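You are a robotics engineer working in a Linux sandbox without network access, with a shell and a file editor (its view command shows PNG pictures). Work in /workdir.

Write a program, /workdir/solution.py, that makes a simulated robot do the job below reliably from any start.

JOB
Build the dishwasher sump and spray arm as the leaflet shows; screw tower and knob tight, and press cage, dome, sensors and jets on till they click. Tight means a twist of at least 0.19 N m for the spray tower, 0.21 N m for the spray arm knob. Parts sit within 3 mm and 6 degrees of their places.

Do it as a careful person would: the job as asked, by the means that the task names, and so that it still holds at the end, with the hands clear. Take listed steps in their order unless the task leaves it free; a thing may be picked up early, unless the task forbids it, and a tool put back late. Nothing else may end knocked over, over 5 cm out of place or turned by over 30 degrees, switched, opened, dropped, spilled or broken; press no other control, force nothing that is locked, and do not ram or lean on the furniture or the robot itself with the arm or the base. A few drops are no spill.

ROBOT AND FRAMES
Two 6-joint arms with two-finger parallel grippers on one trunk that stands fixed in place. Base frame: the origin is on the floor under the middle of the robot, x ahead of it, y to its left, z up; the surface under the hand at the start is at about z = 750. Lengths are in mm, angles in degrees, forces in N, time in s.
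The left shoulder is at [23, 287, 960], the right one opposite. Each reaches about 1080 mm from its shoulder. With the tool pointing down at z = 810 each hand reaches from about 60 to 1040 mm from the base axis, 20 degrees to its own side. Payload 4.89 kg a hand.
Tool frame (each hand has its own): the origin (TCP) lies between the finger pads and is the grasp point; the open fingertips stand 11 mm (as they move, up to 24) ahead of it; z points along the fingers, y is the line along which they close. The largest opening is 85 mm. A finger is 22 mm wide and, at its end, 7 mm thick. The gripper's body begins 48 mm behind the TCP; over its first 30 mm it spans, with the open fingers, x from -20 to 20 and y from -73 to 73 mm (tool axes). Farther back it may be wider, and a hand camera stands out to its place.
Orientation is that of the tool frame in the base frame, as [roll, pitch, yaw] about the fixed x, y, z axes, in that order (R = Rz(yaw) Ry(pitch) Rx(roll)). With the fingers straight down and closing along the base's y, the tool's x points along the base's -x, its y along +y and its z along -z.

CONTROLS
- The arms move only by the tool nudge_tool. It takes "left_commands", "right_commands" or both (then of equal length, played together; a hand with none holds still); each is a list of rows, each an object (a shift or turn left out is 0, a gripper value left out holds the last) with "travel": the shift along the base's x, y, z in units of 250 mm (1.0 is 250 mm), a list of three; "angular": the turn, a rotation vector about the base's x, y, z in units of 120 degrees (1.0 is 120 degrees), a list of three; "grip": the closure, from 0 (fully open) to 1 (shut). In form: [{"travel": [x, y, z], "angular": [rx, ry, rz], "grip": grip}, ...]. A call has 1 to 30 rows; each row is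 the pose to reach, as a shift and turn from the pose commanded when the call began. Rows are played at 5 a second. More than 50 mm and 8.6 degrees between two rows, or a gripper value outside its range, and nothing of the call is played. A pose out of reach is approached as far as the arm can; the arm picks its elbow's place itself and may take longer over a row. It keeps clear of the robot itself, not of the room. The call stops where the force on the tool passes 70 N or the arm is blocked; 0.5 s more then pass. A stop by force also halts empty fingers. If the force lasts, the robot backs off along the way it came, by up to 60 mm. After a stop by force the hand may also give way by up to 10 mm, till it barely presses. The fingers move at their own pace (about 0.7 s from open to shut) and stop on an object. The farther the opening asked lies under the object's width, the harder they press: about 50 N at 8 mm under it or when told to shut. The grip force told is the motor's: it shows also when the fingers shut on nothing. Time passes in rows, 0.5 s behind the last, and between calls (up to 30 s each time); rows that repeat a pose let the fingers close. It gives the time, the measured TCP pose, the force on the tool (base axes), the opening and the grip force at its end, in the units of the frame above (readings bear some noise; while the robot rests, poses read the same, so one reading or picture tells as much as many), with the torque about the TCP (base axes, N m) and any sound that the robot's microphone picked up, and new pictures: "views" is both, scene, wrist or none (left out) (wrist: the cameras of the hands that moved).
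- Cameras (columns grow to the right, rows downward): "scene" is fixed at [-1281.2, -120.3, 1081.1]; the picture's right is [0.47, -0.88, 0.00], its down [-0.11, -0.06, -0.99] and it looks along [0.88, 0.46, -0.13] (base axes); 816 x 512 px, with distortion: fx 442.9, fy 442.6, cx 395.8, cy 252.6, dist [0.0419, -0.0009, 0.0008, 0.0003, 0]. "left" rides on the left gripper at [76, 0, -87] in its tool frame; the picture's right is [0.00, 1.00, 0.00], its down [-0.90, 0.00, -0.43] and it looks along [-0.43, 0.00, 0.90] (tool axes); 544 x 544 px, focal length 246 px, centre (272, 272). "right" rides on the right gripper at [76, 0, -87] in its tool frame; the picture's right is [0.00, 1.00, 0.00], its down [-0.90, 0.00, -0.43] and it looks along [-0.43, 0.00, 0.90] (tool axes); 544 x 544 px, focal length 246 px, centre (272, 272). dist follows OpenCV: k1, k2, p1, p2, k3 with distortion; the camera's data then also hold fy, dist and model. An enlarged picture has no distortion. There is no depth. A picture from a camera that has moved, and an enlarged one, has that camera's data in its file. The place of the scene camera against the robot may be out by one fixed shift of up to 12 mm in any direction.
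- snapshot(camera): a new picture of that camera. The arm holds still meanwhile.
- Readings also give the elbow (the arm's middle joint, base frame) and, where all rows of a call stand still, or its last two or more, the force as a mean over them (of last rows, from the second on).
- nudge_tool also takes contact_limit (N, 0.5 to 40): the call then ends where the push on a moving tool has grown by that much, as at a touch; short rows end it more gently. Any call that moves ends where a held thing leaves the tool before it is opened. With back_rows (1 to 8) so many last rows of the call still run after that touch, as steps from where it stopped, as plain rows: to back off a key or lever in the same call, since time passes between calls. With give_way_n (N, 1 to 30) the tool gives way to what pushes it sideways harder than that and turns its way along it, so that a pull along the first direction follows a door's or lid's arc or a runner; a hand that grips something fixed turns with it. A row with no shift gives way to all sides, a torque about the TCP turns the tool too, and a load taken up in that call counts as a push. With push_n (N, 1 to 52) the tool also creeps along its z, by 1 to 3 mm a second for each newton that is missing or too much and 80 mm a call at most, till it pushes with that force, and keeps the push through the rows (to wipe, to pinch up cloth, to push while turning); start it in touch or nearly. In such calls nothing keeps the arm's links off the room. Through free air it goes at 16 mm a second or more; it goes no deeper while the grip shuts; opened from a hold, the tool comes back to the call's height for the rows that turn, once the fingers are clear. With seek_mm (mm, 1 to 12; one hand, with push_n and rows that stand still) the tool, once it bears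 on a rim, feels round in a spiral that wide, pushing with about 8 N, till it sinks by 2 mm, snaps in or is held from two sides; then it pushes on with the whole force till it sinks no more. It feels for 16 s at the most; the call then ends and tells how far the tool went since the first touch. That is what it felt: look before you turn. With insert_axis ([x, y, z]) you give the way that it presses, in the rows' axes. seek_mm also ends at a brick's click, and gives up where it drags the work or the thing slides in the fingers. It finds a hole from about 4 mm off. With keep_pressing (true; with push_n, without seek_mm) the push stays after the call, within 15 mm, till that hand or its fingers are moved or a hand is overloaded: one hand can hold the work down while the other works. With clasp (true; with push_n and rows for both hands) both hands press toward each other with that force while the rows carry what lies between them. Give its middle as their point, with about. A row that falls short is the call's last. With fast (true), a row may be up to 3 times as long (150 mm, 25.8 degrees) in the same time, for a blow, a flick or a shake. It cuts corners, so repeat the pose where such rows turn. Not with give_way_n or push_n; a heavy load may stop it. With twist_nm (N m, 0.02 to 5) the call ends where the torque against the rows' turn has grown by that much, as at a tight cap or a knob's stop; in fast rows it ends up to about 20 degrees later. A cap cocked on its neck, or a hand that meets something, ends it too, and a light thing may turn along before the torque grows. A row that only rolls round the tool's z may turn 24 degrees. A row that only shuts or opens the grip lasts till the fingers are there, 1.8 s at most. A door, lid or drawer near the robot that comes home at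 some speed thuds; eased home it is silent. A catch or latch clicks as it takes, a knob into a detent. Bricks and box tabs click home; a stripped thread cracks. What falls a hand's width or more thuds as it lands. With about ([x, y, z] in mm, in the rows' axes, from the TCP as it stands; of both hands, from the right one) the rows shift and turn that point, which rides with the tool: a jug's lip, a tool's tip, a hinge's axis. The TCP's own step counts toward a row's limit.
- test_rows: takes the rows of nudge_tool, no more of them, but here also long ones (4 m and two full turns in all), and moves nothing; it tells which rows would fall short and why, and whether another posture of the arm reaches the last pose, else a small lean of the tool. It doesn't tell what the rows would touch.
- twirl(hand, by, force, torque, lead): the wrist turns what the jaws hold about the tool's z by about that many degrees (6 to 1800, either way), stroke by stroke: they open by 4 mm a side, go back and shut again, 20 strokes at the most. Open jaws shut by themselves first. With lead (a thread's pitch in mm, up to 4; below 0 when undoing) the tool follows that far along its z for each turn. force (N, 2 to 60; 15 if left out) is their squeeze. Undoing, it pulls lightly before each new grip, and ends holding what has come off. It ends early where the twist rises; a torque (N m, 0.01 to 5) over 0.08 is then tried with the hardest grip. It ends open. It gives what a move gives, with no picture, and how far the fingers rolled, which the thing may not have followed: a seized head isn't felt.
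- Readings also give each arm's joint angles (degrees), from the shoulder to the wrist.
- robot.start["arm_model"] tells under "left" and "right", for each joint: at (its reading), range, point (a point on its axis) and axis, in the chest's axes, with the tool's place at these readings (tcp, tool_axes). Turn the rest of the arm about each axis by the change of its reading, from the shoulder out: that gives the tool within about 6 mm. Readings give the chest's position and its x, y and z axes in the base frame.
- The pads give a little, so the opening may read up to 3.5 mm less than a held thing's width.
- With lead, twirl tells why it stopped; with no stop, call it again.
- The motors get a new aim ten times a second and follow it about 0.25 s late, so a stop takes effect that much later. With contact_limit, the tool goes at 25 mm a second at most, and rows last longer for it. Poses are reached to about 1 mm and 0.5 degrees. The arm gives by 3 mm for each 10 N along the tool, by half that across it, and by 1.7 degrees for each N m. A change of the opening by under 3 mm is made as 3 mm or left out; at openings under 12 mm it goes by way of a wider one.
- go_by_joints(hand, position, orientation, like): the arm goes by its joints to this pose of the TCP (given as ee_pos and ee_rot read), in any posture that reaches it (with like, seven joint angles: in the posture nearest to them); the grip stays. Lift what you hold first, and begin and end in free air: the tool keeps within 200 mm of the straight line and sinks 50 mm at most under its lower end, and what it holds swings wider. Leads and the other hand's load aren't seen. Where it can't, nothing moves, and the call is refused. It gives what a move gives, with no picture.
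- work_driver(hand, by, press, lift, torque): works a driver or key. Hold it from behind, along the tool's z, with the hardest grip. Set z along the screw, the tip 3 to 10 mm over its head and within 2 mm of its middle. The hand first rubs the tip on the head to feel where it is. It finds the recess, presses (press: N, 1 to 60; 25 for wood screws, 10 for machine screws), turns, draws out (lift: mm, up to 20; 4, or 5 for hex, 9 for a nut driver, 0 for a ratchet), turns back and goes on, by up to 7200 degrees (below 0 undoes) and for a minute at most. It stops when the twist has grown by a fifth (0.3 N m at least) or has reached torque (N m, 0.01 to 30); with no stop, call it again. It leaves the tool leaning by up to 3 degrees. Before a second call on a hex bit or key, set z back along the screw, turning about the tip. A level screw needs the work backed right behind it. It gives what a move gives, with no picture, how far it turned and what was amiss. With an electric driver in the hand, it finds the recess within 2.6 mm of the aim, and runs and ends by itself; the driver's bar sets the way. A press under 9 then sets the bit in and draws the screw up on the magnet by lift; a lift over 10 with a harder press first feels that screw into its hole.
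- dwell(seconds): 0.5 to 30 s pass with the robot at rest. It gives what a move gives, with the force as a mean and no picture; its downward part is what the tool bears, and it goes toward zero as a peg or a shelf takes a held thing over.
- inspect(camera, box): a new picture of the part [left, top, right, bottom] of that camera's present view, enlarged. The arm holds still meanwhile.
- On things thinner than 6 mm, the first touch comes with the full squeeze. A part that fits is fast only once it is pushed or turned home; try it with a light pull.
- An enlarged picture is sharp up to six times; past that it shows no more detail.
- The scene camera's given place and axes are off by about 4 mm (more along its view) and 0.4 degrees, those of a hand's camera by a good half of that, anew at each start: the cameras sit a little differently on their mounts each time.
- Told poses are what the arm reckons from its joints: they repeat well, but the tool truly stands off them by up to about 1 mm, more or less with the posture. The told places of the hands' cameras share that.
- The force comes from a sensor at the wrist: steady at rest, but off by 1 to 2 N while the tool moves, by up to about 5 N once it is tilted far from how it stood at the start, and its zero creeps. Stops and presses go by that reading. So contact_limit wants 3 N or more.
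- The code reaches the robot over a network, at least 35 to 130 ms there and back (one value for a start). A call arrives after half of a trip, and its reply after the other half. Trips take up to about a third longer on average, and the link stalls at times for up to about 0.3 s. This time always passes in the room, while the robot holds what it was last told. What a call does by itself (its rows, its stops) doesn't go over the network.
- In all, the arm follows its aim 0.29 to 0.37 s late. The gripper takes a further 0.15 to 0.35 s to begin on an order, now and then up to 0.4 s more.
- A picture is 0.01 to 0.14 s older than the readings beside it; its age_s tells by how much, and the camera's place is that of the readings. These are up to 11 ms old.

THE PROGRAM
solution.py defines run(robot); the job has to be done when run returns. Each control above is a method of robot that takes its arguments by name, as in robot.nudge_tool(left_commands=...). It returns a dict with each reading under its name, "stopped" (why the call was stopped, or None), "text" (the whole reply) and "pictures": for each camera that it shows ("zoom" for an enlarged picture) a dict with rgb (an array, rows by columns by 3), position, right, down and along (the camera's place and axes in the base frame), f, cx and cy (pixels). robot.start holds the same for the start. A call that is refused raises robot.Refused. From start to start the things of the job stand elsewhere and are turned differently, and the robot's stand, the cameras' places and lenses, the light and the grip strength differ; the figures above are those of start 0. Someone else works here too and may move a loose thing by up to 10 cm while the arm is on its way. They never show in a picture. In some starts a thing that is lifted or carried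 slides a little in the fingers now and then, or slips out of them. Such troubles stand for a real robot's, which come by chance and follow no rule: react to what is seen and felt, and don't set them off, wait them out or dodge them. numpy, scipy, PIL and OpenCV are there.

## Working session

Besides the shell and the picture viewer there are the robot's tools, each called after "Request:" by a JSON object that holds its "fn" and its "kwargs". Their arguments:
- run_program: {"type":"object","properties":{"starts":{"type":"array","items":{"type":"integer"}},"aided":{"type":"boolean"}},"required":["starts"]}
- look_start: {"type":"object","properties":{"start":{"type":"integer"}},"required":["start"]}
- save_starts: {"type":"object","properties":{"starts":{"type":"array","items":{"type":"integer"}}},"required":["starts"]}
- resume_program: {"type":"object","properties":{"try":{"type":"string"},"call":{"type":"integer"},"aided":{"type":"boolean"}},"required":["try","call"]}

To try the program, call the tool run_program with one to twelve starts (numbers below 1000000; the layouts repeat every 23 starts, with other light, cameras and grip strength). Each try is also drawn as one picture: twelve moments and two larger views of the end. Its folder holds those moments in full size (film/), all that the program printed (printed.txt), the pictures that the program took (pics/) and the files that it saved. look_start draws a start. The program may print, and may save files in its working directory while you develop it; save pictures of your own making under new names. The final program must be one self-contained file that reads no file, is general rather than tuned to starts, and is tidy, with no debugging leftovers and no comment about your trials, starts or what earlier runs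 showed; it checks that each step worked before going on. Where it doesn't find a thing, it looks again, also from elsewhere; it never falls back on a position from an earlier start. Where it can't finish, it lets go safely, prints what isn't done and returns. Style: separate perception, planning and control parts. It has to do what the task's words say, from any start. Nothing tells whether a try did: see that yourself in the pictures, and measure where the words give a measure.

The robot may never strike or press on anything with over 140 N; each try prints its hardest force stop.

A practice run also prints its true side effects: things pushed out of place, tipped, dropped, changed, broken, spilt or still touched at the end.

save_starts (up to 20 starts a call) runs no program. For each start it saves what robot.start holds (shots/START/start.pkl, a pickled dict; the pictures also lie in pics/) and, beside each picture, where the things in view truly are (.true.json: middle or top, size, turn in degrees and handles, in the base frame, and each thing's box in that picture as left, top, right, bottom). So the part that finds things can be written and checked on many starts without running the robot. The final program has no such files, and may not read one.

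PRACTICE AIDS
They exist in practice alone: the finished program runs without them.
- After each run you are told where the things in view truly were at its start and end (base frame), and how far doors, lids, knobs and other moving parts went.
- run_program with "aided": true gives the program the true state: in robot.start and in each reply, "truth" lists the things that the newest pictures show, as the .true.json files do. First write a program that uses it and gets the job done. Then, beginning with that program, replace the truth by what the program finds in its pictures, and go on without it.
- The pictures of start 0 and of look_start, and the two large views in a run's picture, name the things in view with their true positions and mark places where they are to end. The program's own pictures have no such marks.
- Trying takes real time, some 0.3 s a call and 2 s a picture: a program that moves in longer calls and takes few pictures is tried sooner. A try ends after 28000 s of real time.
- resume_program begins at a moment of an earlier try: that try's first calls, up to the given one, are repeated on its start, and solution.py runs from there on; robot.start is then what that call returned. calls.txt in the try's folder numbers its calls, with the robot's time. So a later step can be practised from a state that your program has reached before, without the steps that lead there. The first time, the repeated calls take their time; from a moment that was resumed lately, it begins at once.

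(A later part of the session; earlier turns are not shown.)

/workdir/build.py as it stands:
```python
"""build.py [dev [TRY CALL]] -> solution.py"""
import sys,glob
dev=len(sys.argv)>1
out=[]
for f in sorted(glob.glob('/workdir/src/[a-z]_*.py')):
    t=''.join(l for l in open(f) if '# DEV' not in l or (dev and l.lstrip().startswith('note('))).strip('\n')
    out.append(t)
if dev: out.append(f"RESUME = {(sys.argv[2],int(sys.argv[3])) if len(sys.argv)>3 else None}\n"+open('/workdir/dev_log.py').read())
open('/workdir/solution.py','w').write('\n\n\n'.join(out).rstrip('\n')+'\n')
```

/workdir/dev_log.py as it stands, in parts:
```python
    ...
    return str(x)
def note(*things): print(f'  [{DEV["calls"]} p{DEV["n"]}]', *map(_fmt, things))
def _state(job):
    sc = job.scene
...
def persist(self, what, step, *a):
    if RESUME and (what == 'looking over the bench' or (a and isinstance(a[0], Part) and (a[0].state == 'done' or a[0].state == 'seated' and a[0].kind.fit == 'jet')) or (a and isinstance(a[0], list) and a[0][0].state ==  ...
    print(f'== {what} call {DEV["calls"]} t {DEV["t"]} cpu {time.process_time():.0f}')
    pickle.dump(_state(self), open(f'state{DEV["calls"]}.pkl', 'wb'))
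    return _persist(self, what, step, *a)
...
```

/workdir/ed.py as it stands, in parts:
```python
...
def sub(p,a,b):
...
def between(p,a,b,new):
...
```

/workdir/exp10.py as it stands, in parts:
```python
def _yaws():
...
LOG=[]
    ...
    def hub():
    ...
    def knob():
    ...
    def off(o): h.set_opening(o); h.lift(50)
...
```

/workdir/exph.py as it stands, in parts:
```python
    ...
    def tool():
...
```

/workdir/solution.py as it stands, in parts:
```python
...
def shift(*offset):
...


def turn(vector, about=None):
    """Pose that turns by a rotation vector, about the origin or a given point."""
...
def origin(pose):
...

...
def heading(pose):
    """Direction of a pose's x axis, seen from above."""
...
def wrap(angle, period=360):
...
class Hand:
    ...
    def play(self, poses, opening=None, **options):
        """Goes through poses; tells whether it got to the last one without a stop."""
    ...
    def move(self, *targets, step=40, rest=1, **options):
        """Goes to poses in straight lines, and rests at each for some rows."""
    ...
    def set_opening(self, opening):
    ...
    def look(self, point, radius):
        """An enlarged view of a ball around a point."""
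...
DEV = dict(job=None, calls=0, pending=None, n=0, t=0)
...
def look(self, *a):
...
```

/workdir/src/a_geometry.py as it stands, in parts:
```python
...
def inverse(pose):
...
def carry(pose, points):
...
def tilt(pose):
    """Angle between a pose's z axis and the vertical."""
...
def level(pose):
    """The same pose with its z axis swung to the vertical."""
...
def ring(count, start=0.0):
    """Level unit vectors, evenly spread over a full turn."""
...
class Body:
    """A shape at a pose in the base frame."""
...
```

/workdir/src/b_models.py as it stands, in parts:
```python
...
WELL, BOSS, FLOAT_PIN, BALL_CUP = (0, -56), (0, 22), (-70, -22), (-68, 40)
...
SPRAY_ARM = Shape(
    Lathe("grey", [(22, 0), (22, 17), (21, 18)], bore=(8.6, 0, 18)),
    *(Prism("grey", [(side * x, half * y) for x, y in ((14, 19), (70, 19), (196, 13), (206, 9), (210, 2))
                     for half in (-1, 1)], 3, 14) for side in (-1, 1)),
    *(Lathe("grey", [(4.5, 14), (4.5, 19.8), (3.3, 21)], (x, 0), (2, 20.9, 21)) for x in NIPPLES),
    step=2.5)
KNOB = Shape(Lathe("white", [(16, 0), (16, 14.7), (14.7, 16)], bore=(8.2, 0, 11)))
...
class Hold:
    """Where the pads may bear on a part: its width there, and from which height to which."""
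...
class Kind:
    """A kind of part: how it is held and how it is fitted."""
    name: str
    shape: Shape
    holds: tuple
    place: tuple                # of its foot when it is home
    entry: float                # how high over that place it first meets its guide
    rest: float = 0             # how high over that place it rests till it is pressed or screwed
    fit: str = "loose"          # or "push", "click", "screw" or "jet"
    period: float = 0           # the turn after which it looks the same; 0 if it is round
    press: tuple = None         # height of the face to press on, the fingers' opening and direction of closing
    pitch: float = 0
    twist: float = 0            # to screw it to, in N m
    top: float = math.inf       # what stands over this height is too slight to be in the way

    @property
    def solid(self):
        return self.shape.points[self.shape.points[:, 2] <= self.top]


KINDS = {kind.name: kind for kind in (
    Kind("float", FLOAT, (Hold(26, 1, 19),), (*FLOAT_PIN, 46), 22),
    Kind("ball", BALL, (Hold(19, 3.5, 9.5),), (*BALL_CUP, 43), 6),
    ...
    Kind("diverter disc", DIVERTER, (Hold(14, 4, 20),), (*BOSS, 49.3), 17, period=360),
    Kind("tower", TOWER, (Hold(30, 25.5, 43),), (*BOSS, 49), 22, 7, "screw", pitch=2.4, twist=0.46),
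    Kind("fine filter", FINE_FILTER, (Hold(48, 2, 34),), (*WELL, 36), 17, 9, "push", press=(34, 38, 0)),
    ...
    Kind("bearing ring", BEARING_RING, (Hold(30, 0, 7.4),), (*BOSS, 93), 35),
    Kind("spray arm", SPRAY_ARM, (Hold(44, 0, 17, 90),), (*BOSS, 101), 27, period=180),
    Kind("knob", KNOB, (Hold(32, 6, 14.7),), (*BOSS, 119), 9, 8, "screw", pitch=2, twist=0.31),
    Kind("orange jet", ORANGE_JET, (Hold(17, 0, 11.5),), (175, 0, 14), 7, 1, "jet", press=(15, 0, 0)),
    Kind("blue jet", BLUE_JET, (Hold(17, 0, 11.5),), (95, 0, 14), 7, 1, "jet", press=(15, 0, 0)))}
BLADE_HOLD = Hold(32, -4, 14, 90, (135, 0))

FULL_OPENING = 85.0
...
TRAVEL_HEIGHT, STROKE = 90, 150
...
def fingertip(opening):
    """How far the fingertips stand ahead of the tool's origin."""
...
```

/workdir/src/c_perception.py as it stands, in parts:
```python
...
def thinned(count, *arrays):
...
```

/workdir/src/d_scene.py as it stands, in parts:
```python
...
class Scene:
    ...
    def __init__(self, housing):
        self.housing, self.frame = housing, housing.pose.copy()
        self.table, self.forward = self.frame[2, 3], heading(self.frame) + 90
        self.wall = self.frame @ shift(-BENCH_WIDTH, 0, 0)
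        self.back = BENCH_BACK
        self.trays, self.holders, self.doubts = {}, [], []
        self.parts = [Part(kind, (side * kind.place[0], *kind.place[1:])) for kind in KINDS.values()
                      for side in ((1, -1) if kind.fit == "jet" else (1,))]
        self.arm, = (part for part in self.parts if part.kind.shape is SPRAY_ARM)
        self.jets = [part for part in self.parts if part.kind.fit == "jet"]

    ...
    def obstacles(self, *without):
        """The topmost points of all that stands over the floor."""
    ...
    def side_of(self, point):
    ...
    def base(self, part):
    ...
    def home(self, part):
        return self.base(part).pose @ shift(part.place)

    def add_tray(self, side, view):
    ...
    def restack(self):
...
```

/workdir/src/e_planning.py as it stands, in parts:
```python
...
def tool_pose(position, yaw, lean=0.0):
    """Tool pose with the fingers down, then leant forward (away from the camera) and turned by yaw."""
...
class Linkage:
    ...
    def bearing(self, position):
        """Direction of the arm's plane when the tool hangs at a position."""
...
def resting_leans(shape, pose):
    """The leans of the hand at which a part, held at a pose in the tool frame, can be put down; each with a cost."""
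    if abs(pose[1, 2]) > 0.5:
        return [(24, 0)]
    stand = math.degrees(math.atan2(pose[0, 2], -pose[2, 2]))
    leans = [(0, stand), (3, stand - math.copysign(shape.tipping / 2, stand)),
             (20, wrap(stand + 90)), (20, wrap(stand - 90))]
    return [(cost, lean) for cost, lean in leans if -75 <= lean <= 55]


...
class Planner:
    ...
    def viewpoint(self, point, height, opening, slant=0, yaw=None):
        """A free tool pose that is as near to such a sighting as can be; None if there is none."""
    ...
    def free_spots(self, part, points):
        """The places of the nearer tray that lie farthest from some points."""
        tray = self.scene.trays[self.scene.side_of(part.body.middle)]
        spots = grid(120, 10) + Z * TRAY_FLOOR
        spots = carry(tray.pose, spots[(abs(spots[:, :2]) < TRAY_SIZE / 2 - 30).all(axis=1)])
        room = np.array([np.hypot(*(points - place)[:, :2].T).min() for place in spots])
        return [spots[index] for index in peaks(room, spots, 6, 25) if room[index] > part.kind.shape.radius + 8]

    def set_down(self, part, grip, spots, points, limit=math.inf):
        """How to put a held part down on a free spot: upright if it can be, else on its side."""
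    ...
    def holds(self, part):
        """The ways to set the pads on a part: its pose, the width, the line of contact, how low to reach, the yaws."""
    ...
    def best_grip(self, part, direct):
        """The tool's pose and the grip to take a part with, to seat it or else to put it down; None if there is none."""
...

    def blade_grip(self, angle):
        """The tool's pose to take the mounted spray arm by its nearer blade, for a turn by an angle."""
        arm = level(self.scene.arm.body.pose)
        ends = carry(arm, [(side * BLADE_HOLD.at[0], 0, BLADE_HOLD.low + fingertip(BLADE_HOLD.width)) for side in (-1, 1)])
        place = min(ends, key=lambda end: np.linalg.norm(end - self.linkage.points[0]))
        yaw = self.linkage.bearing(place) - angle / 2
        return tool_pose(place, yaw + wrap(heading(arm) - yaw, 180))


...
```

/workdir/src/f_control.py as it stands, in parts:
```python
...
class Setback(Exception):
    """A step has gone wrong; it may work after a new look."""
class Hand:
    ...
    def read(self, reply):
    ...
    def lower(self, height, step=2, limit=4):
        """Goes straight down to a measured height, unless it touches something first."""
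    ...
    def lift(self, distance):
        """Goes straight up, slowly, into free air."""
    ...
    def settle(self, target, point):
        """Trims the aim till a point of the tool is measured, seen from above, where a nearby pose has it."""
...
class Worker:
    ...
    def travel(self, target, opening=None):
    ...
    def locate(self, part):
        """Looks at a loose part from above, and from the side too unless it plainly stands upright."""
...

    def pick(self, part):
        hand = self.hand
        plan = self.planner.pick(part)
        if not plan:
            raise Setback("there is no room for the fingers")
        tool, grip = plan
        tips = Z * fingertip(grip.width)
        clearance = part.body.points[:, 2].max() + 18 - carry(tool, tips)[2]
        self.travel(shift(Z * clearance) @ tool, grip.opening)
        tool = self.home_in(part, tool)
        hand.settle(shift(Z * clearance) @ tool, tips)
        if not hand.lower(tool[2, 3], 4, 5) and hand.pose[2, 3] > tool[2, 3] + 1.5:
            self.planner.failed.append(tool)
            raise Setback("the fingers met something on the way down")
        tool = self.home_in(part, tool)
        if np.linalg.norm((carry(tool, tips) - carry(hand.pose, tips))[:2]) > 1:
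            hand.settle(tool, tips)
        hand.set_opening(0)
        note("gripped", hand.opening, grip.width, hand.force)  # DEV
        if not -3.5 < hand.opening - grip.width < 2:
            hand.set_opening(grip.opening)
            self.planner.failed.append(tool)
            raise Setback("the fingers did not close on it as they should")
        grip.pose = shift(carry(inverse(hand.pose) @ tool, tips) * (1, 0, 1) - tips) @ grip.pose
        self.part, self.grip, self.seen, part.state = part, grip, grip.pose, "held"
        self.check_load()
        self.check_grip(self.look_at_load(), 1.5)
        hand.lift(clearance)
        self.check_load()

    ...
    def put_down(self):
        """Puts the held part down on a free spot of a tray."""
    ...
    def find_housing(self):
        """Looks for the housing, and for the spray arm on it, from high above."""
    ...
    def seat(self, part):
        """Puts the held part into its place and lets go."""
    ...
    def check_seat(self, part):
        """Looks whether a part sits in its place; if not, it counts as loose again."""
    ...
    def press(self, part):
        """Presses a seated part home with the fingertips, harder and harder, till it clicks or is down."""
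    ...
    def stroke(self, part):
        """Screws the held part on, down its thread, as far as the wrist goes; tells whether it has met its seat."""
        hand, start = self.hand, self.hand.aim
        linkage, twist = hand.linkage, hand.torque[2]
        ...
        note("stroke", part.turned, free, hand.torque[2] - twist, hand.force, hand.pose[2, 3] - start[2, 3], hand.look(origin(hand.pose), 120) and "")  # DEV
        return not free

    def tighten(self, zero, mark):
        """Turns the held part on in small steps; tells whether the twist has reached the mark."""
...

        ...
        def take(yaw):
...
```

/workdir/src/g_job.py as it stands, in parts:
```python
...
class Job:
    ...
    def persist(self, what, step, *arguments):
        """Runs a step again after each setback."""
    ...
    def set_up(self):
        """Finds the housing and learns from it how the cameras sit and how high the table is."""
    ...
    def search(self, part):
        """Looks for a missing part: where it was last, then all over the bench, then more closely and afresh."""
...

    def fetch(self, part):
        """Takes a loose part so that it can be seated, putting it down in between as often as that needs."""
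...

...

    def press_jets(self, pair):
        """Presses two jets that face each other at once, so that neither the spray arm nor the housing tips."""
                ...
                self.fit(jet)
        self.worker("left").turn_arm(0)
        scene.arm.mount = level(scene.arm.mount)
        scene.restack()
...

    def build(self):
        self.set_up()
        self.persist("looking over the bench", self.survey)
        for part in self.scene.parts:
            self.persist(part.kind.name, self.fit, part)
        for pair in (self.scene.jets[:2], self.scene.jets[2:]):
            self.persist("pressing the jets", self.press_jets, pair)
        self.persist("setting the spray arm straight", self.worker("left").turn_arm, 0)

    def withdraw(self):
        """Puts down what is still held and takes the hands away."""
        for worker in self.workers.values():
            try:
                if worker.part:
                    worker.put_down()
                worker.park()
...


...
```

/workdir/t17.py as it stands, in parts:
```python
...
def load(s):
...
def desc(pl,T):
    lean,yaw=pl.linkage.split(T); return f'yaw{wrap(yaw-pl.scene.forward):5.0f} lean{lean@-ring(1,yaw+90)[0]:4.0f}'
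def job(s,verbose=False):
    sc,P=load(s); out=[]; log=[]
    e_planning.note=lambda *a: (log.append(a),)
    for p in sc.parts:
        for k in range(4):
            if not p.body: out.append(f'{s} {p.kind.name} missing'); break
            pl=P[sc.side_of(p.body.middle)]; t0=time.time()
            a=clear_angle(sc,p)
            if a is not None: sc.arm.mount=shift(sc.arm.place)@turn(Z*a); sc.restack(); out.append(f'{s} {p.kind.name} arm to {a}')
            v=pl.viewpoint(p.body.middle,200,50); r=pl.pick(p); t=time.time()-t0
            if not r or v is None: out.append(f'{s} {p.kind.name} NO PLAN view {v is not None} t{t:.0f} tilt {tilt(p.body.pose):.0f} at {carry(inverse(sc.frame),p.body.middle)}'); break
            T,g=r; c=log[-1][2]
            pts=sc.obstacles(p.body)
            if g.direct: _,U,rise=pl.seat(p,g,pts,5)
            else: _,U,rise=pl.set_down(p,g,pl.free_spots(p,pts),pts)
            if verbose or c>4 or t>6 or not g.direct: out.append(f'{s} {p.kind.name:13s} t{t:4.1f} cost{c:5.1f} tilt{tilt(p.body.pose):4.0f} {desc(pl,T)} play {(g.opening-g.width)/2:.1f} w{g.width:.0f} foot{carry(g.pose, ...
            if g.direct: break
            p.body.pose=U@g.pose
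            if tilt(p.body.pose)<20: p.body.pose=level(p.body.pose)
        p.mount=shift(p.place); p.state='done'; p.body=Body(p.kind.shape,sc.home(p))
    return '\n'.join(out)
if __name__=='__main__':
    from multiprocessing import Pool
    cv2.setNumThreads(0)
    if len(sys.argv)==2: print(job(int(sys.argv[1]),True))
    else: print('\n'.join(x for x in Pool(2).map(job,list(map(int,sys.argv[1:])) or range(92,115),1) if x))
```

```bash
cd /workdir; python3 build.py dev 026_start2 590; cat exp10.py >> solution.py; cat >> solution.py <<'E'
def turns(h,steps,tag,z):
    out=[]
    for d in steps:
        h.play([turn(-Z*d,origin(h.aim))@h.aim]*2); t=h.torque[2]-z; h.look(origin(h.pose),160); y=_yaws()
        zz=[t_['centre'][2] for t_ in DEV['truth'] if t_['name']=='spray arm knob']
        out.append(f'{t*100:.0f}:{y[1]}/{y[2]}'+('' if zz==[877] else str(zz)))
        if abs(t)>0.85: break
    LOG.append(f'{tag} fz {h.force[2]:.0f} tower {y[0]} housing {DEV["h"]["yaw"]} clicks {h.clicks} '+' '.join(out))
def PLAN(h,hub,knob,off):
    z=hub(); h.move(shift(-Z*5)@h.aim); turns(h,[5]*32,'hub cw',z); h.move(shift(Z*5)@h.aim); off(58)
    z=knob(); turns(h,[-3]*25,'knob ccw',z); off(44)
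def note(*a):
    if a and a[0]=='>>': print(*a)
E
sed -i 's/stand = math.degrees(math.atan2(pose\[0, 2\], -pose\[2, 2\]))/stand = math.degrees(math.atan2(-pose[0, 2], -pose[2, 2]))/' src/e_planning.py
```

```text
(no output)
```

Request:
{"fn": "resume_program", "kwargs": {"try": "026_start2", "call": 590, "aided": true}}

```text
start 2: the program ran to its end; ended at 1159 s after 123 calls; force stops 0; side effects: none; picture: runs/028_start2/film.png
truly, at the start (base frame, mm): sump housing middle [600.0, 57.0, 784.0], turned -138.0 degrees; check ball middle [902.0, 283.0, 767.0], turned 74.0 degrees; overfill float middle [716.0, 272.0, 768.0], turned -75.0 degrees; sump screen middle [840.0, 187.0, 765.0], turned -45.0 degrees; diverter disc middle [320.0, -136.0, 769.0], turned -135.0 degrees; fine filter middle [481.0, -184.0, 775.0], turned -135.0 degrees; coarse filter middle [423.0, -242.0, 782.0], turned -135.0 degrees; arm bearing ring middle [457.0, -95.0, 762.0], turned -135.0 degrees; lower spray arm middle [722.0, -77.0, 761.0], turned -134.0 degrees; ball cage middle [768.0, 312.0, 770.0], turned -135.0 degrees; float dome middle [682.0, 226.0, 775.0], turned -135.0 degrees; turbidity sensor middle [430.0, -20.0, 773.0], turned -135.0 degrees; heat sensor middle [373.0, -76.0, 770.0], turned -135.0 degrees; spray tower middle [539.0, -126.0, 797.0], turned -135.0 degrees; spray arm knob middle [372.0, -191.0, 766.0], turned -20.0 degrees; blue spray jet middle [731.0, 348.0, 757.0], turned -56.0 degrees
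truly, at the end (base frame, mm): sump housing middle [600.0, 57.0, 784.0], turned -138.0 degrees; sump screen middle [588.0, 70.0, 793.0], turned -137.0 degrees; fine filter middle [563.0, 98.0, 803.0], turned -135.0 degrees; coarse filter middle [563.0, 98.0, 814.0], turned 42.0 degrees; arm bearing ring middle [614.0, 40.0, 847.0], turned -109.0 degrees; lower spray arm middle [615.0, 40.0, 862.0], turned 16.0 degrees; ball cage middle [677.0, 73.0, 806.0], turned -135.0 degrees; float dome middle [637.0, 120.0, 808.0], turned -166.0 degrees; turbidity sensor middle [576.0, -19.0, 804.0], turned -138.0 degrees; heat sensor middle [533.0, 23.0, 800.0], turned -137.0 degrees; spray tower middle [614.0, 40.0, 839.0], turned 166.0 degrees; spray arm knob middle [614.0, 40.0, 877.0], turned 169.0 degrees; blue spray jet middle [731.0, 348.0, 757.0], turned -56.0 degrees; blue spray jet middle [796.0, 273.0, 765.0], turned 1.0 degrees; orange spray jet middle [738.0, 207.0, 765.0], turned 61.0 degrees; orange spray jet middle [825.0, 334.0, 765.0], turned 131.0 degrees
hub cw fz 8 tower -130 housing -138.0 clicks 0 16:-33/175 19:-38/170 22:-42/165 22:-47/160 26:-53/155 31:-57/150 32:-60/147 31:-62/145 31:-64/144 38:-68/139 42:-73/134 44:-78/129 47:-83/124 53:-88/119 55:-93/115 55:-97/110 58:-102/105 68:-107/100 81:-112/95 74:-116/90 79:-121/85 86:-126/81
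knob ccw fz 3 tower -56 housing -138.0 clicks 0 -35:-125/82 -34:-122/84 -33:-119/87 -27:-116/91 -23:-113/94 -20:-110/96 -17:-107/100 -13:-104/103 -10:-101/106 -5:-98/109 -5:-95/112 -6:-92/115 -5:-89/118 -7:-86/121 -6:-83/124 -7:-80/127 -6:-77/130 -6:-74/133 -6:-71/136 -5:-68/139 -4:-65/142 -7:-62/145 -7:-59/148 -7:-56/151 -6:-53/154
Not done: orange jet, orange jet, blue jet, blue jet.
calls 713 t 1158.5 cpu 5
```

```bash
cd /workdir; python3 build.py dev 026_start2 590; cat exp10.py >> solution.py; cat >> solution.py <<'E'
def levels(h,ls,tag,w):
    out=[]
    for l in ls:
        h.set_opening(w+8); h.aim=h.pose; h.play([h.aim]*2); z=h.torque[2]; h.set_opening(0); z1=h.torque[2]; y0=heading(h.pose)
        ok=h.play([turn(-Z*d,origin(h.aim))@h.aim for d in range(1,21)],twist_nm=l); t=h.torque[2]-z; h.look(origin(h.pose),160); y=_yaws()
        out.append(f'[{l} {"free" if ok else "STOP"} pre {100*(z1-z):.0f} by {wrap(y0-heading(h.pose)):.1f} rest {t*100:.0f} {y[1]}/{y[2]}]')
    LOG.append(f'{tag} fz {h.force[2]:.0f} tower {y[0]} housing {DEV["h"]["yaw"]} clicks {h.clicks} '+' '.join(out))
def PLAN(h,hub,knob,off):
    z=knob(); levels(h,[.15,.25,.35],'knob',32); off(44)
    z=hub(); levels(h,[.15,.25,.35,.45,.55],'hub',44); off(58)
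    z=knob(); levels(h,[.25,.35,.45],'knob',32); off(44)
def note(*a):
    if a and a[0]=='>>': print(*a)
E
```

```text
(no output)
```

Request:
{"fn": "resume_program", "kwargs": {"try": "026_start2", "call": 590, "aided": true}}

```text
start 2: the program ran to its end; ended at 1196 s after 100 calls; force stops 0; side effects: none; picture: runs/029_start2/film.png
truly, at the start (base frame, mm): sump housing middle [600.0, 57.0, 784.0], turned -138.0 degrees; check ball middle [902.0, 283.0, 767.0], turned 74.0 degrees; overfill float middle [716.0, 272.0, 768.0], turned -75.0 degrees; sump screen middle [840.0, 187.0, 765.0], turned -45.0 degrees; diverter disc middle [320.0, -136.0, 769.0], turned -135.0 degrees; fine filter middle [481.0, -184.0, 775.0], turned -135.0 degrees; coarse filter middle [423.0, -242.0, 782.0], turned -135.0 degrees; arm bearing ring middle [457.0, -95.0, 762.0], turned -135.0 degrees; lower spray arm middle [722.0, -77.0, 761.0], turned -134.0 degrees; ball cage middle [768.0, 312.0, 770.0], turned -135.0 degrees; float dome middle [682.0, 226.0, 775.0], turned -135.0 degrees; turbidity sensor middle [430.0, -20.0, 773.0], turned -135.0 degrees; heat sensor middle [373.0, -76.0, 770.0], turned -135.0 degrees; spray tower middle [539.0, -126.0, 797.0], turned -135.0 degrees; spray arm knob middle [372.0, -191.0, 766.0], turned -20.0 degrees; blue spray jet middle [731.0, 348.0, 757.0], turned -56.0 degrees
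truly, at the end (base frame, mm): sump housing middle [600.0, 56.0, 784.0], turned -138.0 degrees; sump screen middle [588.0, 70.0, 793.0], turned -137.0 degrees; fine filter middle [563.0, 98.0, 803.0], turned -135.0 degrees; coarse filter middle [563.0, 98.0, 814.0], turned 42.0 degrees; arm bearing ring middle [614.0, 40.0, 847.0], turned -145.0 degrees; lower spray arm middle [614.0, 40.0, 861.0], turned 22.0 degrees; ball cage middle [677.0, 73.0, 806.0], turned -135.0 degrees; float dome middle [637.0, 120.0, 808.0], turned -166.0 degrees; turbidity sensor middle [576.0, -19.0, 804.0], turned -138.0 degrees; heat sensor middle [533.0, 23.0, 800.0], turned -137.0 degrees; spray tower middle [614.0, 40.0, 838.0], turned 92.0 degrees; spray arm knob middle [614.0, 40.0, 877.0], turned 163.0 degrees; blue spray jet middle [731.0, 348.0, 757.0], turned -56.0 degrees; blue spray jet middle [796.0, 273.0, 765.0], turned 1.0 degrees; orange spray jet middle [738.0, 207.0, 765.0], turned 61.0 degrees; orange spray jet middle [825.0, 334.0, 765.0], turned 131.0 degrees
knob fz 0 tower -130 housing -138.0 clicks 0 [0.15 STOP pre 1 by 1.4 rest -11 -33/179] [0.25 STOP pre 1 by 4.7 rest -4 -37/179] [0.35 STOP pre 1 by 3.2 rest -11 -40/179]
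hub fz 1 tower -130 housing -138.0 clicks 0 [0.15 STOP pre -1 by 0.9 rest -28 -41/178] [0.25 STOP pre -1 by 0.9 rest -21 -41/177] [0.35 STOP pre 0 by 2.9 rest -1 -44/175] [0.45 STOP pre 0 by 9.5 rest -17 -54/165] [0.55 STOP pre 0 by 6.1 rest -10 -59/159]
knob fz 0 tower -130 housing -138.0 clicks 0 [0.25 STOP pre 2 by 0.6 rest -24 -59/160] [0.35 STOP pre 7 by 1.5 rest -34 -59/160] [0.45 STOP pre 4 by 1.7 rest -22 -59/160]
Not done: orange jet, orange jet, blue jet, blue jet.
calls 690 t 1195.5 cpu 5
```

```bash
cd /workdir; cat ed.py
cat > tmp/e1.py <<'E'
from ed import *
sub(B,'''    twist: float = 0            # to screw it to, in N m
''','''    twist: float = 0            # at which it counts as tight, in N m
    lead: float = 0             # how far it is seated short of its final heading
''')
sub(B,'pitch=2.4, twist=0.46','pitch=2.4, twist=0.19')
sub(B,'pitch=2, twist=0.31','pitch=2, twist=0.21')
sub(B,'(*BOSS, 101), 27, period=180)','(*BOSS, 101), 27, period=180, lead=20)')
sub(B,'''BLADE_HOLD = Hold(32, -4, 14, 90, (135, 0))
''','')
sub(B,'''    @property
    def solid(self):''','''    @property
    def thread(self):
        """The angle that it turns through from its rest to its place."""
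        return 360 * self.rest / self.pitch

    @property
    def solid(self):''')
sub(D,'''        self.arm, = (part for part in self.parts if part.kind.shape is SPRAY_ARM)
''','''        self.arm, self.knob = (part for part in self.parts if part.kind.shape in (SPRAY_ARM, KNOB))
''')
sub(D,'''        return self.base(part).pose @ shift(part.place)
''','''        return self.base(part).pose @ shift(part.place) @ turn(Z * part.kind.lead)

    def overhang(self, part):
        """Points of the spray arm as it will stand over the bench when it is a part's turn."""
        pose = self.home(self.arm) @ turn(-Z * self.arm.kind.lead * (part in self.jets))
        return carry(pose, thinned(600, SPRAY_ARM.points)[0])
''')
between(E,'    def blade_grip(self, angle):',None,'''    def hub_grip(self, angle):
        """The tool's pose to take the mounted spray arm by its hub, for a turn by an angle."""
        arm, hold = self.scene.arm, self.scene.arm.kind.holds[0]
        place = origin(self.scene.home(arm)) + Z * (hold.low + 1 + fingertip(hold.width))
        yaw = self.linkage.bearing(place) - angle / 2
        return tool_pose(place, yaw + wrap(heading(arm.body.pose) - yaw, 180))
''') if False else None
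t=open(E).read(); t=t[:t.index('    def blade_grip(self, angle):')]+'''    def screw_grip(self, part, yaw):
        """The tool's pose to take a part on its thread, with the wrist at a yaw."""
        kind, hold, home = part.kind, part.kind.holds[0], origin(self.scene.home(part))
        height = kind.rest * max(0, 1 - part.turned / kind.thread) + hold.low + 0.5 + fingertip(hold.width)
        return tool_pose(home + Z * height, self.linkage.bearing(home) + yaw)

    def hub_grip(self, angle):
        """The tool's pose to take the mounted spray arm by its hub, for a turn by an angle."""
        arm, hold = self.scene.arm, self.scene.arm.kind.holds[0]
        place = origin(self.scene.home(arm)) + Z * (hold.low + 1 + fingertip(hold.width))
        yaw = self.linkage.bearing(place) - angle / 2
        return tool_pose(place, yaw + wrap(heading(arm.body.pose) - yaw, 180))
'''
open(E,'w').write(t)
sub(E,'''        """The places of the nearer tray that lie farthest from some points."""
''','''        """The places of the nearer tray that lie farthest from some points, and from the spray arm to come."""
        if part in (self.scene.knob, *self.scene.jets):
            points = np.vstack([points, self.scene.overhang(part)])
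''')
t=open(F).read(); t=t[:t.index('    def tighten(self, zero, mark):')]+'''    def take_on_axis(self, tool, width, opening):
        """Closes the fingers to an opening on a part that turns on the tower; gives the twist that the free hand read."""
        hand = self.hand
        if np.linalg.norm(origin(tool) - origin(hand.pose)) > 10:
            self.travel(shift(Z * 65) @ tool, width + 12)
        else:
            hand.move(shift(origin(hand.aim) - origin(tool)) @ tool)
        hand.settle(shift(Z * (hand.pose[2, 3] - tool[2, 3])) @ tool, np.zeros(3))
        down = hand.lower(tool[2, 3], 4, 6) or hand.pose[2, 3] < tool[2, 3] + 2
        zero = hand.torque[2]
        if down:
            hand.set_opening(opening)
        if not down or abs(hand.opening - width) > 3:
            hand.set_opening(width + 12)
            hand.lift(65)
            raise Setback("the fingers do not get hold of it")
        return zero

    def run_down(self, part):
        """Screws a seated part on with a light grip, stroke by stroke, till it meets its seat."""
        kind, width, stops = part.kind, part.kind.holds[0].width, 0
        for _ in range(10):
            self.take_on_axis(self.planner.screw_grip(part, STROKE), width, width - 2)
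            met = self.stroke(part)
            self.hand.set_opening(width + 12)
            stops += met
            if met and part.turned > kind.thread - 250 or stops > 3:
                break
        self.hand.lift(65)
        if not met or part.turned < kind.thread - 400:
            raise Setback("it does not run down its thread")

    def tighten(self, part):
        """Turns a part on in small steps, bearing down on the housing, till the twist is well over its mark."""
        hand, width, mark = self.hand, part.kind.holds[0].width, part.kind.twist
        zero = self.take_on_axis(self.planner.screw_grip(part, 60), width, 0)
        hand.move(shift(-Z * 4) @ hand.aim)
        twists = []
        while len(twists) < 60:
            hand.play([turn(-Z * 2, origin(hand.aim)) @ hand.aim] * 2)
            twists.append(hand.torque[2] - zero)
            firm = sum(twist > 1.35 * mark for twist in twists)
            if twists[-1] > 0.42 or firm > 12 or len(twists) > 20 and max(twists) < 0.1:
                break
        note("tighten", np.array(twists) * 100, hand.force, hand.look(origin(hand.pose), 120) and "")  # DEV
        hand.move(shift(Z * 4) @ hand.aim)
        hand.set_opening(width + 12)
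        hand.lift(65)
        if max(twists) < 1.35 * mark:
            raise Setback("it does not get tight")

    def turn_arm(self, angle, short, past):
        """Turns the mounted spray arm by its hub, till it is at most so far short of or past an angle.

        Once the knob clamps it, it goes only clockwise: turning it far back would undo the tower.
        """
        scene, hand, width = self.scene, self.hand, self.scene.arm.kind.holds[0].width
        for _ in range(5):
            self.find_housing()
            by = wrap(angle - heading(scene.arm.mount), 180)
            if -short < by < past:
                return
            self.take_on_axis(self.planner.hub_grip(by), width, 0)
            hand.move(shift(-Z * 4) @ hand.aim)
            start, count = hand.pose, math.ceil(abs(by) / 3)
            hand.play([turn(Z * by * min(1, row / count), origin(hand.aim)) @ hand.aim for row in range(1, count + 2)],
                      twist_nm=0.2 if by > 10 else 1.1)
            note("turned", by, heading(hand.pose @ inverse(start)), hand.force, hand.torque * 100)  # DEV
            scene.arm.mount = scene.arm.mount @ turn(Z * heading(hand.pose @ inverse(start)))
            scene.restack()
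            hand.move(shift(Z * 4) @ hand.aim)
            hand.set_opening(width + 12)
            hand.lift(65)
        raise Setback("the spray arm does not go where it is turned to")
'''
open(F,'w').write(t)
sub(F,'''    def pick(self, part):
        hand = self.hand
        plan = self.planner.pick(part)
''','''    def pick(self, part, to_seat):
        """Takes a loose part: so that it can be seated, if that is wanted and can be done, else to put it down."""
        hand = self.hand
        plan = to_seat and part.upright and self.planner.best_grip(part, True) or self.planner.best_grip(part, False)
''')
sub(E,'''    def pick(self, part):
        return part.upright and self.best_grip(part, True) or self.best_grip(part, False)

''','')
between(G,'    def fetch(self, part):','    def press_jets(self, pair):','''    def take(self, part, to_seat):
        """Finds a loose part and takes it; gives the worker that holds it."""
        if not part.body:
            self.search(part)
        worker = self.worker(self.scene.side_of(part.body.middle))
        worker.locate(part)
        worker.pick(part, to_seat)
        return worker

    def fetch(self, part):
        """Takes a loose part so that it can be seated, putting it down in between as often as that needs."""
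        for _ in range(4):
            worker = self.take(part, True)
            if worker.grip.direct:
                return
            worker.put_down()
        raise Setback("it does not come to stand upright")

    def clear_away(self, part):
        """Moves a loose part that the spray arm would overhang."""
        if not part.body:
            self.search(part)
        if np.hypot(*(self.scene.overhang(part) - part.body.middle)[:, :2].T).min() < 32:
            self.take(part, False).put_down()

    def fit(self, part):
        """Takes a part, seats it, and presses or screws it home. Jets are pressed later, two at a time."""
        scene, fit = self.scene, part.kind.fit
        if part.state != "seated":
            for hand in self.hands.values():
                hand.clicks = 0
        if part.state == "loose":
            self.fetch(part)
        worker = self.worker(min(self.busy))
        if part.state == "held":
            worker.seat(part)
        worker.check_seat(part)
        if fit == "jet":
            return
        if fit == "screw":
            worker.run_down(part)
            if part is scene.knob:
                worker.turn_arm(scene.arm.kind.lead, 12, 8)
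            worker.tighten(part)
        elif fit != "loose":
            worker.press(part)
        part.mount = shift(-Z * part.kind.rest) @ part.mount
        scene.restack()
        part.state = "done"

    def straighten_arm(self):
        self.worker(min(self.busy)).turn_arm(0, 2.5, 3.5)

''')
sub(G,'''        self.worker("left").turn_arm(0)
''','''        self.straighten_arm()
''')
between(G,'    def build(self):','    def withdraw(self):','''    def build(self):
        self.set_up()
        scene = self.scene
        self.persist("looking over the bench", self.survey)
        for part in scene.parts:
            for other in (scene.knob, *scene.jets) if part is scene.arm else ():
                self.persist(f"making room for the {other.kind.name}", self.clear_away, other)
            self.persist(part.kind.name, self.fit, part)
            if part is scene.knob:
                self.persist("setting the spray arm straight", self.straighten_arm)
        for pair in (scene.jets[:2], scene.jets[2:]):
            self.persist("pressing the jets", self.press_jets, pair)
        self.persist("setting the spray arm straight", self.straighten_arm)

''')
E
python3 tmp/e1.py 2>&1 || PYTHONPATH=/workdir python3 tmp/e1.py; python3 build.py dev; python3 -c "import solution"; grep -n "def " src/g_job.py
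```

```text
A,B,C,D,E,F,G=('/workdir/src/'+n+'.py' for n in 'a_geometry b_models c_perception d_scene e_planning f_control g_job'.split())
def sub(p,a,b):
    s=open(p).read(); assert s.count(a)==1,(p,a,s.count(a)); open(p,'w').write(s.replace(a,b))
def between(p,a,b,new):
    s=open(p).read(); i=s.index(a); j=s.index(b,i); open(p,'w').write(s[:i]+new+s[j:])
15:    def __init__(self, robot):
20:    def worker(self, side):
27:    def persist(self, what, step, *arguments):
38:    def sight_housing(self):
53:    def set_up(self):
63:    def use_scene(self, scene):
67:    def calibrate(self, side):
74:    def survey(self):
93:    def sweep(self, part, places, height, reach, slant=0):
104:    def search(self, part):
125:    def take(self, part, to_seat):
134:    def fetch(self, part):
143:    def clear_away(self, part):
150:    def fit(self, part):
175:    def straighten_arm(self):
178:    def press_jets(self, pair):
211:    def build(self):
225:    def withdraw(self):
236:def run(robot):
```

```bash
cd /workdir; python3 - <<'E'
from ed import *
between('t17.py','def job(s','if __name__','''def job(s,verbose=False):
    sc,P=load(s); out=[]; log=[]
    e_planning.note=lambda *a: (log.append(a),)
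    def take(p,seat):
        pl=P[sc.side_of(p.body.middle)]; t0=time.time()
        v=pl.viewpoint(p.body.middle,200,50); r=seat and p.upright and pl.best_grip(p,True) or pl.best_grip(p,False); t=time.time()-t0
        if not r or v is None: out.append(f'{s} {p.kind.name} NO PLAN view {v is not None} t{t:.0f} tilt {tilt(p.body.pose):.0f} at {carry(inverse(sc.frame),p.body.middle).round()}'); return True
        T,g=r; c=log[-1][2]; pts=sc.obstacles(p.body)
        _,U,rise=pl.seat(p,g,pts,5) if g.direct else pl.set_down(p,g,pl.free_spots(p,pts),pts)
        if verbose or c>8 or t>10 or not g.direct: out.append(f'{s} {p.kind.name[:6]} t{t:.0f} c{c:.0f} tilt{tilt(p.body.pose):.0f} {desc(pl,T)} p{(g.opening-g.width)/2:.0f} w{g.width:.0f} > {desc(pl,U)} r{rise:.1f} tilt{tilt(U@g.pose):.0f}')
        if g.direct: return True
        p.body.pose=U@g.pose
        if tilt(p.body.pose)<20: p.body.pose=level(p.body.pose)
    for p in sc.parts:
        if p is sc.arm:
            for o in (sc.knob,*sc.jets):
                if o.body and np.hypot(*(sc.overhang(o)-o.body.middle)[:,:2].T).min()<32: take(o,False)
        for k in range(4):
            if not p.body: out.append(f'{s} {p.kind.name} missing'); break
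            if take(p,True): break
        p.mount=shift(p.place)@turn(Z*p.kind.lead); p.state='done'; p.body=Body(p.kind.shape,sc.home(p))
        if p is sc.knob: sc.arm.mount=shift(sc.arm.place); sc.restack()
    return '\\n'.join(out)
''')
sub('t17.py',"return f'yaw{wrap(yaw-pl.scene.forward):5.0f} lean{lean@-ring(1,yaw+90)[0]:4.0f}'","return f'y{wrap(yaw-pl.scene.forward):.0f} l{lean@-ring(1,yaw+90)[0]:.0f}'")
E
export OMP_NUM_THREADS=1 OPENBLAS_NUM_THREADS=1; timeout 560 python3 t17.py > tmp/t17.txt; cat tmp/t17.txt
```

```text
92 ball t2 c10 tilt0 y75 l15 p6 w19 > y0 l15 r3.5 tilt0
92 heat sensor missing
92 orange t0 c0 tilt0 y0 l0 p6 w17 > y0 l0 r0.0 tilt0
92 orange t1 c10 tilt0 y75 l30 p6 w17 > y90 l30 r0.0 tilt0
93 ball t2 c10 tilt0 y60 l15 p6 w19 > y0 l15 r3.5 tilt0
93 heat sensor missing
94 ball t2 c10 tilt0 y75 l15 p6 w19 > y-0 l15 r3.5 tilt0
94 orange t0 c0 tilt0 y0 l0 p6 w17 > y0 l0 r0.0 tilt0
95 ball t1 c10 tilt0 y90 l15 p6 w19 > y0 l15 r3.5 tilt0
95 heat s t1 c34 tilt105 y-30 l0 p2 w26 > y0 l0 r0.0 tilt105
95 heat s t2 c11 tilt105 y90 l-45 p6 w18 > y0 l52 r0.0 tilt8
95 orange t0 c0 tilt0 y0 l0 p6 w17 > y0 l0 r0.0 tilt0
95 blue j t0 c0 tilt0 y0 l0 p6 w17 > y0 l0 r0.0 tilt0
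96 heat sensor missing
96 orange jet NO PLAN view True t3 tilt 0 at [-354. -119.    8.]
97 ball t1 c10 tilt0 y75 l15 p6 w19 > y0 l15 r3.5 tilt0
97 heat s t0 c25 tilt93 y-12 l0 p6 w24 > y0 l0 r0.0 tilt93
97 heat s t1 c11 tilt93 y90 l30 p6 w18 > y90 l-55 r0.0 tilt8
97 blue j t0 c0 tilt0 y0 l0 p6 w17 > y0 l0 r0.0 tilt0
98 ball t1 c9 tilt0 y90 l0 p6 w19 > y0 l0 r1.8 tilt0
98 heat s t1 c21 tilt92 y73 l0 p6 w18 > y0 l2 r0.0 tilt90
98 heat s t5 c18 tilt90 y0 l-30 p6 w18 > y-30 l52 r0.0 tilt8
98 orange t0 c0 tilt0 y0 l0 p6 w17 > y0 l0 r0.0 tilt0
99 ball t2 c10 tilt0 y60 l15 p6 w19 > y0 l15 r3.5 tilt0
99 heat s t2 c20 tilt92 y-56 l0 p6 w18 > y0 l-2 r0.0 tilt90
99 heat s t1 c9 tilt90 y0 l30 p6 w18 > y150 l-60 r0.0 tilt0
99 orange t0 c0 tilt0 y0 l0 p6 w17 > y0 l0 r0.0 tilt0
100 ball t2 c13 tilt0 y-30 l-15 p2 w19 > y-30 l-15 r2.9 tilt0
100 heat sensor NO PLAN view True t1 tilt 91 at [ 262. -137.    9.]
100 orange t0 c0 tilt0 y0 l0 p6 w17 > y0 l0 r0.0 tilt0
101 ball t2 c10 tilt0 y75 l15 p6 w19 > y0 l15 r3.5 tilt0
102 ball t1 c16 tilt0 y120 l15 p4 w19 > y0 l15 r2.5 tilt0
102 heat s t45 c46 tilt180 y-45 l-60 p6 w18 > y30 l30 r3.3 tilt90
102 heat s t4 c20 tilt90 y30 l0 p6 w18 > y0 l0 r0.0 tilt90
102 heat s t2 c10 tilt90 y-180 l30 p6 w18 > y120 l-60 r0.0 tilt0
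103 ball t2 c14 tilt0 y30 l45 p6 w19 > y-30 l45 r2.7 tilt0
103 heat s t0 c23 tilt89 y53 l0 p6 w18 > y0 l1 r0.0 tilt90
103 heat s t1 c9 tilt90 y0 l30 p6 w18 > y90 l-60 r0.0 tilt0
103 tower t0 c12 tilt111 y76 l15 p6 w30 > y60 l-74 r0.0 tilt22
103 tower t0 c2 tilt22 y60 l0 p6 w30 > y0 l-22 r0.0 tilt0
104 heat s t0 c24 tilt99 y-35 l0 p6 w26 > y0 l0 r0.0 tilt99
104 heat s t1 c10 tilt99 y-90 l30 p6 w18 > y-30 l-61 r0.0 tilt8
105 ball t1 c9 tilt0 y90 l0 p6 w19 > y0 l0 r1.8 tilt0
105 heat s t0 c24 tilt91 y-50 l0 p6 w24 > y0 l0 r0.0 tilt91
105 heat s t1 c11 tilt91 y90 l-45 p6 w18 > y-30 l46 r0.0 tilt0
106 heat s t1 c11 tilt92 y21 l-45 p6 w18 > y-30 l47 r0.0 tilt0
106 orange t0 c1 tilt0 y30 l0 p6 w17 > y0 l0 r0.0 tilt0
106 blue j t0 c0 tilt0 y0 l0 p6 w17 > y0 l0 r0.0 tilt0
107 heat s t2 c10 tilt89 y63 l-30 p6 w18 > y0 l51 r0.1 tilt8
107 orange t0 c0 tilt0 y0 l0 p6 w17 > y0 l0 r0.0 tilt0
108 ball t1 c9 tilt0 y90 l0 p4 w19 > y0 l0 r1.8 tilt0
108 heat s t1 c9 tilt92 y-51 l30 p6 w18 > y150 l-62 r0.0 tilt0
108 orange t0 c0 tilt0 y0 l0 p6 w17 > y0 l0 r0.0 tilt0
109 ball t2 c15 tilt0 y-90 l-15 p6 w19 > y0 l-15 r2.7 tilt0
109 heat s t0 c27 tilt115 y-27 l0 p4 w27 > y0 l0 r0.0 tilt115
109 heat s t1 c23 tilt115 y-90 l-15 p6 w18 > y0 l10 r0.3 tilt90
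109 heat s t1 c10 tilt90 y-180 l30 p6 w18 > y-60 l-60 r0.0 tilt0
110 ball t2 c10 tilt0 y45 l15 p6 w19 > y0 l15 r3.5 tilt0
110 heat sensor NO PLAN view True t1 tilt 91 at [ 273. -139.    9.]
110 orange t0 c0 tilt0 y0 l0 p6 w17 > y0 l0 r0.0 tilt0
111 heat s t1 c20 tilt91 y39 l30 p4 w18 > y90 l-61 r0.0 tilt0
111 orange t0 c0 tilt0 y0 l0 p6 w17 > y0 l0 r0.0 tilt0
112 ball t2 c10 tilt0 y60 l15 p6 w19 > y0 l15 r3.5 tilt0
112 heat s t1 c28 tilt114 y-78 l0 p6 w18 > y0 l24 r1.9 tilt90
112 heat s t1 c10 tilt90 y-180 l30 p6 w18 > y150 l-60 r0.0 tilt0
112 orange t0 c0 tilt0 y0 l0 p6 w17 > y0 l0 r0.0 tilt0
113 ball t2 c10 tilt0 y75 l15 p6 w19 > y-0 l15 r3.5 tilt0
113 heat s t2 c23 tilt87 y46 l0 p6 w18 > y0 l3 r0.0 tilt90
113 heat s t1 c9 tilt90 y0 l30 p6 w18 > y-60 l-60 r0.0 tilt0
113 blue j t0 c0 tilt0 y0 l0 p6 w17 > y0 l0 r0.0 tilt0
113 blue j t1 c10 tilt0 y90 l30 p6 w17 > y90 l30 r0.0 tilt0
114 orange t0 c0 tilt0 y0 l0 p6 w17 > y0 l0 r0.0 tilt0
114 blue j t0 c0 tilt0 y0 l0 p6 w17 > y0 l0 r0.0 tilt0
```

```bash
cd /workdir; python3 - <<'E'
from ed import *
sub('dev_log.py',"""def note(*things): print(f'  [{DEV["calls"]} p{DEV["n"]}]', *map(_fmt, things))
""","""_print = print
def print(*a, quiet=False):
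    with open('notes.txt', 'a') as f: _print(*a, file=f)
    if not quiet and not str(a[0]).endswith('looking again'): _print(*a)
def note(*things): print(f'  [{DEV["calls"]} p{DEV["n"]}]', *map(_fmt, things), quiet=True)
""")
sub('dev_log.py',"""cpu {time.process_time():.0f}')
    pickle""","""cpu {time.process_time():.0f}', quiet=True)
    pickle""")
sub('dev_log.py',"""or (a and isinstance(a[0], list)""","""or (what.startswith('making room') and self.scene.arm.state != 'loose') or (a and isinstance(a[0], list)""")
sub(F,''', hand.look(origin(hand.pose), 120) and "")  # DEV
        return not free''',''')  # DEV
        return not free''')
E
python3 build.py dev
```

```text
(no output)
```

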